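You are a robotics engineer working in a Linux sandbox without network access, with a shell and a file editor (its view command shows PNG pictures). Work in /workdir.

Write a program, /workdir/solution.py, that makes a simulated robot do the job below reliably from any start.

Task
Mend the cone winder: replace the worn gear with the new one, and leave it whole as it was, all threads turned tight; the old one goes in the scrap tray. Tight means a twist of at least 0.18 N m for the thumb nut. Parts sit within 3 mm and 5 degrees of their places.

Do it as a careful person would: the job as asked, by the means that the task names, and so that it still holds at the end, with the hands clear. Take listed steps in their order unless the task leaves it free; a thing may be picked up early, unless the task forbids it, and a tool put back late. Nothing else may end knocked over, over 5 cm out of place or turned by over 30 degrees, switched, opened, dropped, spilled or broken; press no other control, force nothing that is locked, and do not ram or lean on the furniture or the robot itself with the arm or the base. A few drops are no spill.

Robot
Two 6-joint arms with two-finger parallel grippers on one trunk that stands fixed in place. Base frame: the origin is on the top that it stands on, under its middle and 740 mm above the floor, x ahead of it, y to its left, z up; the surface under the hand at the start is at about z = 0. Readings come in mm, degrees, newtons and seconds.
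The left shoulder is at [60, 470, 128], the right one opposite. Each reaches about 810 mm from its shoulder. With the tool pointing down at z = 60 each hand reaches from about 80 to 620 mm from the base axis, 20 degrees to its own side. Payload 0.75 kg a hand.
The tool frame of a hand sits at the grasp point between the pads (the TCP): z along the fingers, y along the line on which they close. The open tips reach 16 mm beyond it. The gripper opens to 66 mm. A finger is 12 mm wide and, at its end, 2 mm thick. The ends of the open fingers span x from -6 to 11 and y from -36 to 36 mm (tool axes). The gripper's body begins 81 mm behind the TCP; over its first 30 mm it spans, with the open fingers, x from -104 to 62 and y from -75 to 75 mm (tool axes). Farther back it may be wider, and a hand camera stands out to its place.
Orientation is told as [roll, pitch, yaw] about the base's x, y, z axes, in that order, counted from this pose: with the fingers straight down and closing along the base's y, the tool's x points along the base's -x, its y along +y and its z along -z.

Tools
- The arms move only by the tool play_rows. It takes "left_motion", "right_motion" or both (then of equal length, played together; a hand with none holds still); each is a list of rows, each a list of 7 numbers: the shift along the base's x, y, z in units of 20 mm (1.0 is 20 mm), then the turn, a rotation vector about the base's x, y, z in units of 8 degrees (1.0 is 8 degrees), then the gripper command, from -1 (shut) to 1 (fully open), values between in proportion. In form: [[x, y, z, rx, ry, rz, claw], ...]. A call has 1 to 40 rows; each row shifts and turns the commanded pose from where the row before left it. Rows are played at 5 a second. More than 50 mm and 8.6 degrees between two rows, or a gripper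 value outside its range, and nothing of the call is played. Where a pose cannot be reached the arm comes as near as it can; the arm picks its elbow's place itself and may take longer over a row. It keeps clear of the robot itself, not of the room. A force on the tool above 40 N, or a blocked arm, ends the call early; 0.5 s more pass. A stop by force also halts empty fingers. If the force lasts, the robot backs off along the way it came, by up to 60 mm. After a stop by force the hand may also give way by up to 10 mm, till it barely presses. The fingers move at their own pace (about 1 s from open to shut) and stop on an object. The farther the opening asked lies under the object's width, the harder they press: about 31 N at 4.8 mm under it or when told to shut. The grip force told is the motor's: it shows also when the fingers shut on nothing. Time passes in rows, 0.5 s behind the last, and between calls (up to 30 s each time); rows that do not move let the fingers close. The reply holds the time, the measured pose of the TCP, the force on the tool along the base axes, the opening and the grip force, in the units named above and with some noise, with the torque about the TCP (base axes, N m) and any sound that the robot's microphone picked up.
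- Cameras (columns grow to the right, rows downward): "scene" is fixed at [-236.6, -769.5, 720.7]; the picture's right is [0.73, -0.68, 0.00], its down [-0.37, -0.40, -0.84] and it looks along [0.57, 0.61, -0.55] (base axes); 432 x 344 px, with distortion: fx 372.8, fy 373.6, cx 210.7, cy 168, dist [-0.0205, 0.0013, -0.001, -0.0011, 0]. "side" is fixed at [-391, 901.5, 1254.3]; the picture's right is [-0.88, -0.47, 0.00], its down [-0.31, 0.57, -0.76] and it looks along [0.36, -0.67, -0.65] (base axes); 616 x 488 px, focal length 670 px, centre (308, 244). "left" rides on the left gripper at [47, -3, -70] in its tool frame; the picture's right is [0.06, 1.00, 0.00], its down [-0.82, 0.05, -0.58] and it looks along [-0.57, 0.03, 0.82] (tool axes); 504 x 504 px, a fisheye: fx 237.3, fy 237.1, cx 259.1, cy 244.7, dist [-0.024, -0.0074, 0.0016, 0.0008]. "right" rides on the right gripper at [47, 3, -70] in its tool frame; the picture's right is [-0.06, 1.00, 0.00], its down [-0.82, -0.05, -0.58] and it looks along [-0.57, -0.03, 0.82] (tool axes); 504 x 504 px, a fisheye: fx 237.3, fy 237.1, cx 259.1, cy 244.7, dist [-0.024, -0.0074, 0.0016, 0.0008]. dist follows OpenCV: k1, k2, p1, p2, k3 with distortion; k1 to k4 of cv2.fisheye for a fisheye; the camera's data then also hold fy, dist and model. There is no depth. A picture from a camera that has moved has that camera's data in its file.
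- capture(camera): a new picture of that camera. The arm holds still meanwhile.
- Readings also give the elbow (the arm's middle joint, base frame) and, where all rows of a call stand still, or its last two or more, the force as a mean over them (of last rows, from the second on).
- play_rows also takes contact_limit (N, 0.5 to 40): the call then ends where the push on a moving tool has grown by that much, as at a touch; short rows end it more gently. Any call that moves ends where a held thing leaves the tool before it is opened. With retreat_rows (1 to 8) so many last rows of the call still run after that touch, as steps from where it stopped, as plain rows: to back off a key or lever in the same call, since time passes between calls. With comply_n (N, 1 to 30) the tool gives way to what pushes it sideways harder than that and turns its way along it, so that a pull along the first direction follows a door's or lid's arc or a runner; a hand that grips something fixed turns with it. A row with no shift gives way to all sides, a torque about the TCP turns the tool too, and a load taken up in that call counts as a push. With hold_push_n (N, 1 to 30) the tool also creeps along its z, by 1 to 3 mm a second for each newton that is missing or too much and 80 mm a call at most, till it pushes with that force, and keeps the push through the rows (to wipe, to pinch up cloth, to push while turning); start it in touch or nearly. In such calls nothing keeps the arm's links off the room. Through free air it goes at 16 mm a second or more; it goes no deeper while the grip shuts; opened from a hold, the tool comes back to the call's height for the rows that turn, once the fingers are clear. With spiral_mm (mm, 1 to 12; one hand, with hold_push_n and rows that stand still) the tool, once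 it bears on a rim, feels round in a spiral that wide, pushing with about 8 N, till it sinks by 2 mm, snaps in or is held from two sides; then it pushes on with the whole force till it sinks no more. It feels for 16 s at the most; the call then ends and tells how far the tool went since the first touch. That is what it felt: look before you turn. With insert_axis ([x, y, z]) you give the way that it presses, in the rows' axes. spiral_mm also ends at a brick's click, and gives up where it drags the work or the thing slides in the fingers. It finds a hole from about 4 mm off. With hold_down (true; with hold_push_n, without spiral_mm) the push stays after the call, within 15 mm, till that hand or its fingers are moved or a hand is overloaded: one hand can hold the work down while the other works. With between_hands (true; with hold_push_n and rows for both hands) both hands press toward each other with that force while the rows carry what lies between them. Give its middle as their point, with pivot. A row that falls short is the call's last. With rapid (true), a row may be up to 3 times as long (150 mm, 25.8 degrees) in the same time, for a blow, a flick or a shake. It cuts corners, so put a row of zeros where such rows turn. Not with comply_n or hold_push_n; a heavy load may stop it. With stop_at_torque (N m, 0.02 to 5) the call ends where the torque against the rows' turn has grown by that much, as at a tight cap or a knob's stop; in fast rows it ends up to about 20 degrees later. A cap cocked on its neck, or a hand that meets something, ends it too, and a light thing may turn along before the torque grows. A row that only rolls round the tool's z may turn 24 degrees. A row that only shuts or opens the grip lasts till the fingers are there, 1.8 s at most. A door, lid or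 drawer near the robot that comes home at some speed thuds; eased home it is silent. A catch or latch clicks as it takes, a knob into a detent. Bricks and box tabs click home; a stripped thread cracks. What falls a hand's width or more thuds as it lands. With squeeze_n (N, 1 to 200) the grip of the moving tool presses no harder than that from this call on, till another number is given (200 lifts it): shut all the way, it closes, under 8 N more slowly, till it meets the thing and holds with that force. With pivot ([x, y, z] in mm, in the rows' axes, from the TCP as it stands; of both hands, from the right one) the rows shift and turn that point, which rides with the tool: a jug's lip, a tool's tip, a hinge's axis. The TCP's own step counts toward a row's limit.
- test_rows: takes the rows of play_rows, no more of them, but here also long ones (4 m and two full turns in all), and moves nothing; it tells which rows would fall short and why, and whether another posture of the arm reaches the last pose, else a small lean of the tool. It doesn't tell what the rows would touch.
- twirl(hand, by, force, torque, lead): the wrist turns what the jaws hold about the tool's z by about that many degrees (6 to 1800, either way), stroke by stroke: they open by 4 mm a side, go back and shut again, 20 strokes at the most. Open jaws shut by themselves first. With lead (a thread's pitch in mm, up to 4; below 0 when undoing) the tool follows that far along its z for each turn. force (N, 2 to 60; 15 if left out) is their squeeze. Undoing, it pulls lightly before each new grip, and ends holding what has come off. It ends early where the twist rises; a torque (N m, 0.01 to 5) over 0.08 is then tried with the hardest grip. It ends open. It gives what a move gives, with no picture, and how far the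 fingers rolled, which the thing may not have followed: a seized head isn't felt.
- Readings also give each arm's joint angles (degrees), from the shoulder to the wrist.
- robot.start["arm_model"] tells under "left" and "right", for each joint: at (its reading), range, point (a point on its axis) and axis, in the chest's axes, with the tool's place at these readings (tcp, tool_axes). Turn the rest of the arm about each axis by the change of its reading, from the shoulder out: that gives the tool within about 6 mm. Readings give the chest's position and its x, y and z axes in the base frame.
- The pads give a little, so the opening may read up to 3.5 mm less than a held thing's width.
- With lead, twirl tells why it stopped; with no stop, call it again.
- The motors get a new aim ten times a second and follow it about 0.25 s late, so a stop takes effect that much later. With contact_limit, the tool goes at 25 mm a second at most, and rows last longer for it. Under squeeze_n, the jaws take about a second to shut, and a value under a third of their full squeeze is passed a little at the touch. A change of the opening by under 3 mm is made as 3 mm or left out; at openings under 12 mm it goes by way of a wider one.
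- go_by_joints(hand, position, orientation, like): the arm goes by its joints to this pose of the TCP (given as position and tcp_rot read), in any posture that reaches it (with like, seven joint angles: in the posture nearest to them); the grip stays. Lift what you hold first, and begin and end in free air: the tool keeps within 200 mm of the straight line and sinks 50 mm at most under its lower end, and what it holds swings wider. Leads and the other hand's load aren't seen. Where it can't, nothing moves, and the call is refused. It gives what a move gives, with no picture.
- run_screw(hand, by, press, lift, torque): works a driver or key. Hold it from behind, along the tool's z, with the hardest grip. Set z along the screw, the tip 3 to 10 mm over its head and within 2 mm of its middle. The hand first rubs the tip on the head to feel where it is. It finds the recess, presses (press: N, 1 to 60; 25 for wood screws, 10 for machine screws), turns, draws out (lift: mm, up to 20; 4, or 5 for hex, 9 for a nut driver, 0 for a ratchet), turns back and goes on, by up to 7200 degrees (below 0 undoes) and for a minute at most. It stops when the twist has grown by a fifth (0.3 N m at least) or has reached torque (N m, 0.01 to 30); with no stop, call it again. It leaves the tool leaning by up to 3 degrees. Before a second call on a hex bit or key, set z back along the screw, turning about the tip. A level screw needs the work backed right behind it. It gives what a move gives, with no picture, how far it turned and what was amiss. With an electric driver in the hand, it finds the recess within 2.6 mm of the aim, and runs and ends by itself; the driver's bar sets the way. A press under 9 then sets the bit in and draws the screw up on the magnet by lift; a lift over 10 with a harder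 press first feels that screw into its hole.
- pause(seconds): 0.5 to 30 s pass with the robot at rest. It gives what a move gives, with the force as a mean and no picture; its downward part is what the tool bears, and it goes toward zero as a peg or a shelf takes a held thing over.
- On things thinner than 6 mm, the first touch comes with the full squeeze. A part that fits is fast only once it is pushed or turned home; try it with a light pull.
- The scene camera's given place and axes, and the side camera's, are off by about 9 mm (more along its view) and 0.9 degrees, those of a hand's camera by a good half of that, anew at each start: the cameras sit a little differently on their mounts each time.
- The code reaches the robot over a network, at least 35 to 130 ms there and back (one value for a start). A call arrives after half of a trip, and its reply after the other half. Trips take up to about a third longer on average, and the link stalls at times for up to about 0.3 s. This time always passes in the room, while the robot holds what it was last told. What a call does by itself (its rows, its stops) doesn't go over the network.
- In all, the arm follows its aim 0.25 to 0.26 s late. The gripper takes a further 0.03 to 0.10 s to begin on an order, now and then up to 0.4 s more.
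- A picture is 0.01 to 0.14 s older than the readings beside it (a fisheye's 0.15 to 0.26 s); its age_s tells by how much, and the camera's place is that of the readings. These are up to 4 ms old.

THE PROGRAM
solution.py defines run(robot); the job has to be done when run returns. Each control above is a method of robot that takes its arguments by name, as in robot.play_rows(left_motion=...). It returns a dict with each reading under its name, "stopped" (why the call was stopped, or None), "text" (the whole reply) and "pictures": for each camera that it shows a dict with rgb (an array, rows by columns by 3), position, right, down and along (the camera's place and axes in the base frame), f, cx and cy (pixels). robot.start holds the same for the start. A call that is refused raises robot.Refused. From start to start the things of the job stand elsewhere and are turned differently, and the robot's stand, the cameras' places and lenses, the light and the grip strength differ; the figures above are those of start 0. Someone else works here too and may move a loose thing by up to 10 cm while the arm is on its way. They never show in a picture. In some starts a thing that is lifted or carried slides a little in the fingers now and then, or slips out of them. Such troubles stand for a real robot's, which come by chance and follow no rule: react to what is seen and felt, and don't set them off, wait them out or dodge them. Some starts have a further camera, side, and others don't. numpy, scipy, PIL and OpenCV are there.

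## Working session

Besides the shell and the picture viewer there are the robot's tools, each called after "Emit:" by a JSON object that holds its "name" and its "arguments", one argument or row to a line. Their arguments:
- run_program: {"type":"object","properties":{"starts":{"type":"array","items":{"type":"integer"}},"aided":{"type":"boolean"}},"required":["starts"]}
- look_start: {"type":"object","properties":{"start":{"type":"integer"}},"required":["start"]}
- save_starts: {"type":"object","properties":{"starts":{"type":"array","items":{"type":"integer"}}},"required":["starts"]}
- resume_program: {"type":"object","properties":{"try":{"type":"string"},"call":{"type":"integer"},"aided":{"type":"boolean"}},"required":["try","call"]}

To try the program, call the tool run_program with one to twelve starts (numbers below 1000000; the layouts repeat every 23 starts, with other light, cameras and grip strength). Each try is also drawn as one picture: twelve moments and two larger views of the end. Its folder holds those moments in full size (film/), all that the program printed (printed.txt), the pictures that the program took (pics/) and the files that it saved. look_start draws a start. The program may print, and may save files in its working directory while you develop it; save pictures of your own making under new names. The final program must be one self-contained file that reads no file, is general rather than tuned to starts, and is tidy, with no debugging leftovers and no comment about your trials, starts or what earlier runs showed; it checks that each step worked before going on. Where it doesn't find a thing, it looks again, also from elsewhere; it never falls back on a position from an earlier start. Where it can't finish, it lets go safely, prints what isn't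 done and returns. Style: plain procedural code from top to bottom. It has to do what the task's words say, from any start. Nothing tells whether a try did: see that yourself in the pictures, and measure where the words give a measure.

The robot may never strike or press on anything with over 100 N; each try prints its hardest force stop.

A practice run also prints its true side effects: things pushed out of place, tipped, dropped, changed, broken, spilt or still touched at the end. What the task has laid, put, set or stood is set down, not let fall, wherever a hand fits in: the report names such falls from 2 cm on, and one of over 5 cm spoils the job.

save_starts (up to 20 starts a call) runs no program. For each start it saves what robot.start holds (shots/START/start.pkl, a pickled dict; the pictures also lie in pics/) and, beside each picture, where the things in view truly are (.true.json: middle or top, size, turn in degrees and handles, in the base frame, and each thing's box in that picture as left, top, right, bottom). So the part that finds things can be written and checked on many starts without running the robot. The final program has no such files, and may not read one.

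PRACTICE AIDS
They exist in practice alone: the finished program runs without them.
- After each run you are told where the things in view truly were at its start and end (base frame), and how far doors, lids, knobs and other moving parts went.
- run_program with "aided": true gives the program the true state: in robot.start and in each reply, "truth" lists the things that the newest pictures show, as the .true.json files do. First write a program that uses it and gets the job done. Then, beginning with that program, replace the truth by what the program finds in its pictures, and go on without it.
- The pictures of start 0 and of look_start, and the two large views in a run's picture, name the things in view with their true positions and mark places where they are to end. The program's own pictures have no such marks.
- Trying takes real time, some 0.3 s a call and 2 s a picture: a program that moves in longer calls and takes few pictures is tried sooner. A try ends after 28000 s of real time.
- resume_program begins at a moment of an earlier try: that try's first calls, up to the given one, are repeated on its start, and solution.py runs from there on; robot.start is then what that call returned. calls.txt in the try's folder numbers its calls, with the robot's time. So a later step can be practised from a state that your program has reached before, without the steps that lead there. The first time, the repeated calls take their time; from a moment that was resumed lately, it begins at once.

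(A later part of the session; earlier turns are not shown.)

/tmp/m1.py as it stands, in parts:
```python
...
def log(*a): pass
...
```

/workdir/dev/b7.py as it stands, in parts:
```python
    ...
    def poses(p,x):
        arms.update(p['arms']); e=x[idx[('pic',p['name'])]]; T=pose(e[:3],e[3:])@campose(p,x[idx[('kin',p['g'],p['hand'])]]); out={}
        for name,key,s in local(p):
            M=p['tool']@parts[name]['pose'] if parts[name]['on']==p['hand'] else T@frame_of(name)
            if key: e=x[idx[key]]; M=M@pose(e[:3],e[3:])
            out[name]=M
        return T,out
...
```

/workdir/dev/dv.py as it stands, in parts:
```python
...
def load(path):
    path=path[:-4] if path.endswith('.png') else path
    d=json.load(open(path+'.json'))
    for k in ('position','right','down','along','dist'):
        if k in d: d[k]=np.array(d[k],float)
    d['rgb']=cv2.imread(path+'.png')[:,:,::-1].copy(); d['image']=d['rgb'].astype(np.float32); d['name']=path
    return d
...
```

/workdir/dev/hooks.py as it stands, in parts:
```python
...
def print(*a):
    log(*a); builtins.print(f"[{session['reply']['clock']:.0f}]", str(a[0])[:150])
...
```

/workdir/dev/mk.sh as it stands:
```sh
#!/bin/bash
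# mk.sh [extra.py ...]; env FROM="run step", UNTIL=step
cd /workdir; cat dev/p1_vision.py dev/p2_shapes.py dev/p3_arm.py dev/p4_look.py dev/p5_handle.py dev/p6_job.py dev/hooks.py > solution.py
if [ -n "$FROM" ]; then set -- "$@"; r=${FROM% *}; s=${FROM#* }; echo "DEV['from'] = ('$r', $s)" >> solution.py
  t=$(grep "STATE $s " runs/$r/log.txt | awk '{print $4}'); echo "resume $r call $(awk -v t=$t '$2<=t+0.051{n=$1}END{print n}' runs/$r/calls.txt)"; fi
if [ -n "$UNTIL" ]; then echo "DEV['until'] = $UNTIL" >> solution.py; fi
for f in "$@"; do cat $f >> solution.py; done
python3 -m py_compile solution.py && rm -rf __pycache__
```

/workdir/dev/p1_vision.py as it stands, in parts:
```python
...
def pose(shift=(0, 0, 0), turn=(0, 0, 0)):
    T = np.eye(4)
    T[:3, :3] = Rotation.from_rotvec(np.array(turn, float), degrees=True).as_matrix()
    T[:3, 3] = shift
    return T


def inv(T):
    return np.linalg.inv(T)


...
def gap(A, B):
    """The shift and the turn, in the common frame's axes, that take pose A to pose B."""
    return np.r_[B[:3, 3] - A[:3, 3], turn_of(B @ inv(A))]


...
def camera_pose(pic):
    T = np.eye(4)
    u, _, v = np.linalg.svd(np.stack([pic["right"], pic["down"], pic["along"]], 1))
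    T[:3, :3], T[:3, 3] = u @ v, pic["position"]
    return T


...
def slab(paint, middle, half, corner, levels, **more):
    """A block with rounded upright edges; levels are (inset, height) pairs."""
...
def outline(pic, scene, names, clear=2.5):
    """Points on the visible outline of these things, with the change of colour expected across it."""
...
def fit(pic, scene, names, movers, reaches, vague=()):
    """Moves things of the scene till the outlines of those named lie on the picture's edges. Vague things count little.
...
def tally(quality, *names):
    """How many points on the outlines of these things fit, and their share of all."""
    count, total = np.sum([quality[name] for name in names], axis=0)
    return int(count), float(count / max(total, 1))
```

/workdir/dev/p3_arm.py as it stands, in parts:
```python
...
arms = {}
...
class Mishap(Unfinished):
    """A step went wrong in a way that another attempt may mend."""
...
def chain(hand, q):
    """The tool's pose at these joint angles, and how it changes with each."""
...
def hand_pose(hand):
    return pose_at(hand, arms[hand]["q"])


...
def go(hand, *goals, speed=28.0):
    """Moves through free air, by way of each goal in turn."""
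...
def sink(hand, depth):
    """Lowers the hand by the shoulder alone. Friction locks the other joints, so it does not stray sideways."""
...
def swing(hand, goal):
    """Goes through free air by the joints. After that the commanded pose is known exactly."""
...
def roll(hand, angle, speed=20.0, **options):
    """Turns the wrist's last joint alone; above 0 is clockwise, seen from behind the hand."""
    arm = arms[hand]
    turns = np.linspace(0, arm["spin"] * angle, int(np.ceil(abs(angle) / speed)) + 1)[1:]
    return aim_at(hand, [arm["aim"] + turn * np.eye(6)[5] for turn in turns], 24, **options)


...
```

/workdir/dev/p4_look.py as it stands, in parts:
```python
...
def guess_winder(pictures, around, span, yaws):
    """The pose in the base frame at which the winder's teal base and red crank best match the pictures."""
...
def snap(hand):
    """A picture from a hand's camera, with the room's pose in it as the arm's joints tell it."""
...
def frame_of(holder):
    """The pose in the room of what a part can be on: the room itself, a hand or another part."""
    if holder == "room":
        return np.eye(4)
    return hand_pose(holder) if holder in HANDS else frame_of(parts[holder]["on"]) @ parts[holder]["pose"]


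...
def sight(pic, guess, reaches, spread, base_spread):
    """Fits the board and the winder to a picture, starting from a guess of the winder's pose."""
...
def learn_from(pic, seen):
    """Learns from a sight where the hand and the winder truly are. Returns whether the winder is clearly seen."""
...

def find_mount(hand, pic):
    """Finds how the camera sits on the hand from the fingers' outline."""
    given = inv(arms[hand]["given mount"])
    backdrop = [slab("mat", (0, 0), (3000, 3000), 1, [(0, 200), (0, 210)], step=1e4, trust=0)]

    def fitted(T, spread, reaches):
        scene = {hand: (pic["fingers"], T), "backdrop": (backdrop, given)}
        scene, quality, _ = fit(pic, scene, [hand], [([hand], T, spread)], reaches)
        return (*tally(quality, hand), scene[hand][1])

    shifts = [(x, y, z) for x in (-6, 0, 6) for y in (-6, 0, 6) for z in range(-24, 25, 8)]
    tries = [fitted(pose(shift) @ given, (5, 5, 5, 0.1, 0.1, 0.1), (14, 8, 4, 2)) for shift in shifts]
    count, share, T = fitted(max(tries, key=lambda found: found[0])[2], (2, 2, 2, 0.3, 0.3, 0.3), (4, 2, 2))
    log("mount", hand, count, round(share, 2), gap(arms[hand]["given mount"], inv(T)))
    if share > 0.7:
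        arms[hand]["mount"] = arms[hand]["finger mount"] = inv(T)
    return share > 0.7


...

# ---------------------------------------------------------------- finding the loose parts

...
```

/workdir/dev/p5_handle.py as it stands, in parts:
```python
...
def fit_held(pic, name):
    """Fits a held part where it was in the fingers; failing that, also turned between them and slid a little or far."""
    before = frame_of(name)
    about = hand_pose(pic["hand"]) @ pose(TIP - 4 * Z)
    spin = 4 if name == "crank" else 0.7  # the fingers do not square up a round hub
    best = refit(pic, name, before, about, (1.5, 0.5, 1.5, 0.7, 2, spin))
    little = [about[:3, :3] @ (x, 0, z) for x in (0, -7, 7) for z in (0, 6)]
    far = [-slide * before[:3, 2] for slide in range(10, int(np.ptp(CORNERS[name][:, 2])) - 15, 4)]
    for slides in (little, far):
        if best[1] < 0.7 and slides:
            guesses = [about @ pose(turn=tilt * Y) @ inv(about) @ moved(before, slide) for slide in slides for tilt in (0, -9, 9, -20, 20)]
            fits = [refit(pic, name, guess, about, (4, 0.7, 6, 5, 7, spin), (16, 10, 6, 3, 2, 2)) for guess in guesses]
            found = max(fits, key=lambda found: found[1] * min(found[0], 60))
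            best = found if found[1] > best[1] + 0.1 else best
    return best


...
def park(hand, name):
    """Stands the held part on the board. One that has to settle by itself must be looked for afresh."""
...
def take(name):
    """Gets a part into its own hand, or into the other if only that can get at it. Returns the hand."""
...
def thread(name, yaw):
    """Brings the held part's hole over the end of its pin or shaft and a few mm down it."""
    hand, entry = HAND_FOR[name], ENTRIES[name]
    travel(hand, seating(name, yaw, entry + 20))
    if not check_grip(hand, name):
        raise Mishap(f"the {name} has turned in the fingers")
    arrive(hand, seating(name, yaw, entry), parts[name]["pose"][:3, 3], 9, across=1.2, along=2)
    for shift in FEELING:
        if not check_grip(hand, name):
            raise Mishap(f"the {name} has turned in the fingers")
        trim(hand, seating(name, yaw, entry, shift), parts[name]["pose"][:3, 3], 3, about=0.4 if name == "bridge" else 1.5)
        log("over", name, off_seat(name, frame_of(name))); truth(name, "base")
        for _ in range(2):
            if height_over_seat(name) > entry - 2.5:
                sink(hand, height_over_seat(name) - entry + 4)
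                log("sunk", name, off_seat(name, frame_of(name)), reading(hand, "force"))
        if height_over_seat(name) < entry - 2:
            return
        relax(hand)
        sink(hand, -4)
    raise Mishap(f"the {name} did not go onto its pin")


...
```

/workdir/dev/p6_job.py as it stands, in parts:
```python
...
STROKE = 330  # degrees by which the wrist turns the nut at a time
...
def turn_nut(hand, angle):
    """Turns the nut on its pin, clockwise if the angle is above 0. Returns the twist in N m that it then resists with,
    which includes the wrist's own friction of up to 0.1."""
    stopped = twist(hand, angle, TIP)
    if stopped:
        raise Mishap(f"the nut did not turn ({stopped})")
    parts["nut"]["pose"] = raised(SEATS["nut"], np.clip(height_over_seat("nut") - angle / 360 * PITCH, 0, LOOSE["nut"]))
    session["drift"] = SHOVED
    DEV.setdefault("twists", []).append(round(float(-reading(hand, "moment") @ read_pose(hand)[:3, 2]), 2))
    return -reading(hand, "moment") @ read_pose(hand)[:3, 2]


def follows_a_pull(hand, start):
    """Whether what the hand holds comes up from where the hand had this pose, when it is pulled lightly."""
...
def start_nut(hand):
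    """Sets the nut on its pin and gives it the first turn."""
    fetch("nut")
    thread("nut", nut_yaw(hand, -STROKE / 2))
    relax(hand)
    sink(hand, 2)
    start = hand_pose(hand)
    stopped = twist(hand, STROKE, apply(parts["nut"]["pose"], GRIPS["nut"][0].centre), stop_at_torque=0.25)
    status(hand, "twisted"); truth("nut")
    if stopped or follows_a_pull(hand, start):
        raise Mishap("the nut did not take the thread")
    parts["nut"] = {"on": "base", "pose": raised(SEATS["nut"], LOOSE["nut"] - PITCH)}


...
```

```bash
cd /workdir; python3 - <<'EOF'
p='/workdir/dev/p4_look.py'; s=open(p).read()
a=s.index("def find_mount("); b=s.index("# ---------------------------------------------------------------- finding the loose parts")
s=s[:a]+'''def fit_fingers(pic):
    """Fits the fingers' outline. Returns the share of it that fits, and the tool's pose in the camera's frame."""
    hand, given = pic["hand"], inv(arms[pic["hand"]]["given mount"])
    backdrop = [slab("mat", (0, 0), (3000, 3000), 1, [(0, 200), (0, 210)], step=1e4, trust=0)]

    def fitted(T, spread, reaches):
        scene = {hand: (pic["fingers"], T), "backdrop": (backdrop, given)}
        scene, quality, _ = fit(pic, scene, [hand], [([hand], T, spread)], reaches)
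        return (*tally(quality, hand), scene[hand][1])

    shifts = [(x, y, z) for x in (-6, 0, 6) for y in (-6, 0, 6) for z in range(-24, 25, 8)]
    tries = [fitted(pose(shift) @ given, (5, 5, 5, 0.1, 0.1, 0.1), (14, 8, 4, 2)) for shift in shifts]
    return fitted(max(tries, key=lambda found: found[0])[2], (2, 2, 2, 0.3, 0.3, 0.3), (4, 2, 2))[1:]


def find_mount(hand, view):
    """Finds how the camera sits on the hand. The hand turns till the fingers stand out well from what is behind them."""
    fits = []
    for turn in (0, 35, -35, 70, -70):
        go(hand, view @ pose(turn=turn * Z))
        fits.append(fit_fingers(snap(hand)))
        share, T = max(fits, key=lambda found: found[0])
        log("mount", hand, round(fits[-1][0], 2), gap(arms[hand]["given mount"], inv(fits[-1][1])))
        if share > 0.9:
            break
    if share < 0.7:
        raise Mishap(f"the {hand} camera does not see the fingers")
    arms[hand]["mount"] = arms[hand]["finger mount"] = inv(T)


def get_bearings(hand, views):
    """Calibrates a hand's camera and its arm from pictures of the winder at these poses."""
    arm, found = arms[hand], 0
    swing(hand, views[0])
    find_mount(hand, views[0])
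    for view in views:
        go(hand, view)
        pic = snap(hand)
        if found:
            found += learn_from(pic, sight(pic, frame_of("base"), (14, 8, 4, 2, 2), (8, 8, 8, 2, 2, 2), 0.5))
            continue
        frame, winder = arm["frame"], guess_winder([pic], inv(arm["first frame"]), 66, np.arange(-10, 11, 2.5))
        arm["frame"] = inv(winder) @ camera_pose(pic) @ inv(arm["mount"]) @ inv(chain(hand, arm["q"])[0])
        pic["room"] = pic["tool"] @ inv(hand_pose(hand))
        found = int(learn_from(pic, sight(pic, frame_of("base"), (20, 14, 10, 6, 3, 2), (20, 20, 20, 4, 4, 4), 0.5)))
        arm["frame"] = arm["frame"] if found else frame
    if found < 2:
        raise Mishap(f"the {hand} camera did not find the winder")


'''+s[b:]
open(p,'w').write(s)

p='/workdir/dev/p5_handle.py'; s=open(p).read()
s=s.replace('''        sink(hand, -4)
    raise Mishap(f"the {name} did not go onto its pin")''','''        sink(hand, -4)
    park(hand, name)
    raise Mishap(f"the {name} did not go onto its pin")''')
s=s.replace('''        if best[1] < 0.7 and slides:''','''        if best[1] < (0.8 if name == "nut" else 0.7) and slides:''')
open(p,'w').write(s)

p='/workdir/dev/p6_job.py'; s=open(p).read()
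s=s.replace('''    if stopped or follows_a_pull(hand, start):
        raise Mishap("the nut did not take the thread")''','''    if stopped:
        roll(hand, -STROKE / 2 - arms[hand]["spin"] * arms[hand]["q"][5])
    if follows_a_pull(hand, start):
        park(take("nut"), "nut")
        raise Mishap("the nut did not take the thread")''')
open(p,'w').write(s)
EOF
awk '$2>654 && $2<664' runs/043_start110/calls.txt | cut -c1-150
cat > solution.py <<'EOF'
def show(robot, tag):
    r = robot.capture(camera="side")
    t = r["truth"]["things"] if isinstance(r["truth"], dict) else r["truth"]
    print(tag, [(a["name"][:9], a.get("centre"), a.get("tilt")) for a in t if "worn" in a["name"] or "board" in a["name"]])
    robot.capture(camera="right")
def run(robot):
    show(robot, "before")
    robot.play_rows(right_motion=[[0,0,0,0,0,0,1]])
    show(robot, "open")
    robot.pause(seconds=2)
    show(robot, "later")
    robot.play_rows(right_motion=[[-0.28,-0.05,0.25,0,0,0,1]]*6)
    show(robot, "back")
    robot.pause(seconds=5)
    show(robot, "later")
    raise SystemExit
EOF
```

```text
331 654.1 s play_rows
332 654.6 s capture
333 656.4 s play_rows
334 657.8 s play_rows
335 659.0 s play_rows
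336 659.7 s play_rows
337 660.5 s play_rows
338 662.3 s play_rows
339 663.0 s play_rows
```

Emit:
{"name": "resume_program", "arguments": {
  "try": "043_start110",
  "call": 336,
  "aided": true
}}

```text
start 110: the program ran to its end; ended at 671 s after 14 calls; force stops 0; side effects: winder bridge is still touched; picture: runs/045_start110/film.png
truly, at the start (base frame, mm): drive gear middle [255.0, 82.0, 58.0], turned -90.0 degrees; spindle gear middle [255.0, -40.0, 58.0], turned -90.0 degrees; new gear middle [233.0, -226.0, 23.0], turned 59.0 degrees; bridge plate middle [255.0, 30.0, 62.0], turned -90.0 degrees; thumb nut middle [255.0, 10.0, 75.0], turned -90.0 degrees; winding head middle [255.0, -40.0, 104.0], turned -90.0 degrees; winder crank middle [255.0, 99.0, 96.0], turned -90.0 degrees; worn gear middle [255.0, 10.0, 44.0], turned -84.0 degrees; scrap tray top [270.0, -340.0, 15.0], turned -90.0 degrees; cone winder base middle [255.0, 30.0, 44.0], turned -90.0 degrees; cone winder project board middle [320.0, -70.0, 6.0], turned -90.0 degrees; scrap tray middle [270.0, -340.0, 22.0], turned -90.0 degrees; cone winder leaflet middle [583.0, -390.0, 133.0], turned -92.0 degrees
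truly, at the end (base frame, mm): drive gear middle [254.0, 100.0, 58.0], turned -89.0 degrees; spindle gear middle [253.0, -22.0, 58.0], turned -92.0 degrees; new gear middle [233.0, -226.0, 23.0], turned 59.0 degrees; bridge plate middle [399.0, 130.0, 16.0], turned -90.0 degrees; thumb nut middle [340.0, 221.0, 19.0], turned -135.0 degrees; winding head middle [355.0, -155.0, 46.0], turned -90.0 degrees; winder crank middle [249.0, 219.0, 33.0], turned -1.0 degrees; worn gear middle [232.0, -136.0, 23.0], turned -135.0 degrees; scrap tray top [270.0, -340.0, 15.0], turned -90.0 degrees; cone winder project board middle [320.0, -70.0, 6.0], turned -90.0 degrees; cone winder base middle [253.0, 48.0, 44.0], turned -90.0 degrees; scrap tray middle [270.0, -340.0, 22.0], turned -90.0 degrees; paper tape roll middle [650.0, 220.0, 8.0], turned -90.0 degrees; blue t-shirt middle [422.0, 421.0, 34.0], its own corners (two of the hem, then the upper outer ends) [[422.0, 352.0, 2.0], [422.0, 409.0, 1.0], [516.0, 450.0, 1.0], [340.0, 362.0, 5.0]], the middle of its top edge [427.0, 512.0, 2.0], 21% lying open; ribbon reel middle [640.0, 315.0, 11.0], turned -20.0 degrees; yarn cake middle [630.0, 430.0, 30.0], turned -70.0 degrees
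before [('worn gear', [251.0, -137.0, 44.0], 56), ('cone wind', [320.0, -70.0, 6.0], 0)]
open [('worn gear', [231.0, -136.0, 23.0], 0), ('cone wind', [320.0, -70.0, 6.0], 0)]
later [('worn gear', [231.0, -136.0, 23.0], 0), ('cone wind', [320.0, -70.0, 6.0], 0)]
back [('worn gear', [232.0, -136.0, 23.0], 0), ('cone wind', [320.0, -70.0, 6.0], 0)]
later [('worn gear', [232.0, -136.0, 23.0], 0), ('cone wind', [320.0, -70.0, 6.0], 0)]
```

```bash
cd /workdir; cat > solution.py <<'EOF'
import pickle
def show(r, tag):
    t = r.get("truth") or []
    t = t["things"] if isinstance(t, dict) else t
    print(tag, r["clock"], r["right_position"], r["right_force"], [(a["name"][:9], a.get("centre"), a.get("tilt")) for a in t if "worn" in a["name"] or "board" in a["name"]])
def run(robot):
    trace = pickle.load(open("/workdir/runs/043_start110/trace.pkl", "rb"))[0]
    for c in trace:
        if 660 < c["reply"]["clock"] < 679:
            r = getattr(robot, c["tool"])(**c["args"])
            show(robot.capture(camera="side"), c["tool"])
EOF
```

```text
(no output)
```

Emit:
{"name": "resume_program", "arguments": {
  "try": "043_start110",
  "call": 336,
  "aided": true
}}

```text
start 110: the program crashed; ended at 661 s after 2 calls; force stops 0; side effects: winder bridge is still touched; picture: runs/046_start110/film.png
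truly, at the start (base frame, mm): drive gear middle [255.0, 82.0, 58.0], turned -90.0 degrees; spindle gear middle [255.0, -40.0, 58.0], turned -90.0 degrees; new gear middle [233.0, -226.0, 23.0], turned 59.0 degrees; bridge plate middle [255.0, 30.0, 62.0], turned -90.0 degrees; thumb nut middle [255.0, 10.0, 75.0], turned -90.0 degrees; winding head middle [255.0, -40.0, 104.0], turned -90.0 degrees; winder crank middle [255.0, 99.0, 96.0], turned -90.0 degrees; worn gear middle [255.0, 10.0, 44.0], turned -84.0 degrees; scrap tray top [270.0, -340.0, 15.0], turned -90.0 degrees; cone winder base middle [255.0, 30.0, 44.0], turned -90.0 degrees; cone winder project board middle [320.0, -70.0, 6.0], turned -90.0 degrees; scrap tray middle [270.0, -340.0, 22.0], turned -90.0 degrees; cone winder leaflet middle [583.0, -390.0, 133.0], turned -92.0 degrees
truly, at the end (base frame, mm): drive gear middle [254.0, 100.0, 58.0], turned -89.0 degrees; spindle gear middle [253.0, -22.0, 58.0], turned -92.0 degrees; new gear middle [233.0, -226.0, 23.0], turned 59.0 degrees; bridge plate middle [399.0, 130.0, 16.0], turned -90.0 degrees; thumb nut middle [340.0, 221.0, 19.0], turned -135.0 degrees; winding head middle [355.0, -155.0, 46.0], turned -90.0 degrees; winder crank middle [249.0, 219.0, 33.0], turned -1.0 degrees; worn gear middle [231.0, -136.0, 23.0], turned -135.0 degrees; scrap tray top [270.0, -340.0, 15.0], turned -90.0 degrees; cone winder project board middle [320.0, -70.0, 6.0], turned -90.0 degrees; cone winder base middle [253.0, 48.0, 44.0], turned -90.0 degrees; scrap tray middle [270.0, -340.0, 22.0], turned -90.0 degrees; paper tape roll middle [650.0, 220.0, 8.0], turned -90.0 degrees; blue t-shirt middle [422.0, 421.0, 34.0], its own corners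 (two of the hem, then the upper outer ends) [[422.0, 352.0, 2.0], [422.0, 409.0, 1.0], [516.0, 450.0, 1.0], [340.0, 362.0, 5.0]], the middle of its top edge [427.0, 512.0, 2.0], 21% lying open; ribbon reel middle [640.0, 315.0, 11.0], turned -20.0 degrees; yarn cake middle [630.0, 430.0, 30.0], turned -70.0 degrees
Traceback (most recent call last):
  File "solution.py", line 11, in run
    show(robot.capture(camera="side"), c["tool"])
    ~~~~^^^^^^^^^^^^^^^^^^^^^^^^^^^^^^^^^^^^^^^^^
  File "solution.py", line 5, in show
    print(tag, r["clock"], r["right_position"], r["right_force"], [(a["name"][:9], a.get("centre"), a.get("tilt")) for a in t if "worn" in a["name"] or "board" in a["name"]])
               ~^^^^^^^^^
KeyError: 'clock'
```

```bash
cd /workdir; cat > solution.py <<'EOF'
import pickle
def run(robot):
    trace = pickle.load(open("/workdir/runs/043_start110/trace.pkl", "rb"))[0]
    for c in trace:
        if 660 < c["reply"]["clock"] < 679:
            r = getattr(robot, c["tool"])(**c["args"])
            t = robot.capture(camera="side").get("truth") or []
            t = t["things"] if isinstance(t, dict) else t
            print(c["tool"], r["clock"], r["right_position"], r["right_force"], [(a["name"][:9], a.get("centre"), a.get("tilt")) for a in t if "worn" in a["name"] or "board" in a["name"]])
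EOF
```

```text
(no output)
```

Emit:
{"name": "resume_program", "arguments": {
  "try": "043_start110",
  "call": 336,
  "aided": true
}}

```text
start 110: the program ran to its end; ended at 678 s after 12 calls; force stops 0; side effects: winder bridge is still touched; picture: runs/047_start110/film.png
truly, at the start (base frame, mm): drive gear middle [255.0, 82.0, 58.0], turned -90.0 degrees; spindle gear middle [255.0, -40.0, 58.0], turned -90.0 degrees; new gear middle [233.0, -226.0, 23.0], turned 59.0 degrees; bridge plate middle [255.0, 30.0, 62.0], turned -90.0 degrees; thumb nut middle [255.0, 10.0, 75.0], turned -90.0 degrees; winding head middle [255.0, -40.0, 104.0], turned -90.0 degrees; winder crank middle [255.0, 99.0, 96.0], turned -90.0 degrees; worn gear middle [255.0, 10.0, 44.0], turned -84.0 degrees; scrap tray top [270.0, -340.0, 15.0], turned -90.0 degrees; cone winder base middle [255.0, 30.0, 44.0], turned -90.0 degrees; cone winder project board middle [320.0, -70.0, 6.0], turned -90.0 degrees; scrap tray middle [270.0, -340.0, 22.0], turned -90.0 degrees; cone winder leaflet middle [583.0, -390.0, 133.0], turned -92.0 degrees
truly, at the end (base frame, mm): drive gear middle [254.0, 100.0, 58.0], turned -89.0 degrees; spindle gear middle [253.0, -22.0, 58.0], turned -92.0 degrees; new gear middle [233.0, -226.0, 23.0], turned 59.0 degrees; bridge plate middle [399.0, 130.0, 16.0], turned -90.0 degrees; thumb nut middle [340.0, 221.0, 19.0], turned -135.0 degrees; winding head middle [355.0, -155.0, 46.0], turned -90.0 degrees; winder crank middle [249.0, 219.0, 33.0], turned -1.0 degrees; worn gear middle [231.0, -136.0, 23.0], turned -135.0 degrees; scrap tray top [270.0, -340.0, 15.0], turned -90.0 degrees; cone winder base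 middle [253.0, 48.0, 44.0], turned -90.0 degrees; cone winder project board middle [320.0, -70.0, 6.0], turned -90.0 degrees; scrap tray middle [270.0, -340.0, 22.0], turned -90.0 degrees; blue t-shirt middle [422.0, 421.0, 34.0], its own corners (two of the hem, then the upper outer ends) [[422.0, 352.0, 2.0], [422.0, 409.0, 1.0], [516.0, 450.0, 1.0], [340.0, 362.0, 5.0]], the middle of its top edge [427.0, 512.0, 2.0], 21% lying open; ribbon reel middle [640.0, 315.0, 11.0], turned -20.0 degrees; yarn cake middle [630.0, 430.0, 30.0], turned -70.0 degrees; cone winder leaflet middle [583.0, -390.0, 133.0], turned -92.0 degrees
play_rows 660.5 [238.6, -148.1, 43.6] [0.6, -1.3, -0.8] [('worn gear', [231.0, -136.0, 23.0], 0), ('cone wind', [320.0, -70.0, 6.0], 0)]
play_rows 662.3 [205.1, -153.4, 73.4] [0.0, 3.2, -1.7] [('worn gear', [231.0, -136.0, 23.0], 0), ('cone wind', [320.0, -70.0, 6.0], 0)]
play_rows 663.1 [205.0, -153.5, 73.4] [0.3, 3.0, -1.1] [('worn gear', [231.0, -136.0, 23.0], 0), ('cone wind', [320.0, -70.0, 6.0], 0)]
play_rows 671.7 [235.5, -165.2, 139.3] [-0.9, -2.7, -0.8] [('worn gear', [231.0, -136.0, 23.0], 0), ('cone wind', [320.0, -70.0, 6.0], 0)]
play_rows 677.6 [256.6, -173.1, 131.7] [-0.3, 0.2, 2.3] [('worn gear', [231.0, -136.0, 23.0], 0), ('cone wind', [320.0, -70.0, 6.0], 0)]
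go_by_joints 678.4 [256.4, -173.5, 131.3] [0.4, 0.4, -0.6] [('worn gear', [231.0, -136.0, 23.0], 0), ('cone wind', [320.0, -70.0, 6.0], 0)]
```

```bash
cd /workdir; dev/mk.sh; grep -c "DROP" solution.py
```

```text
0
```

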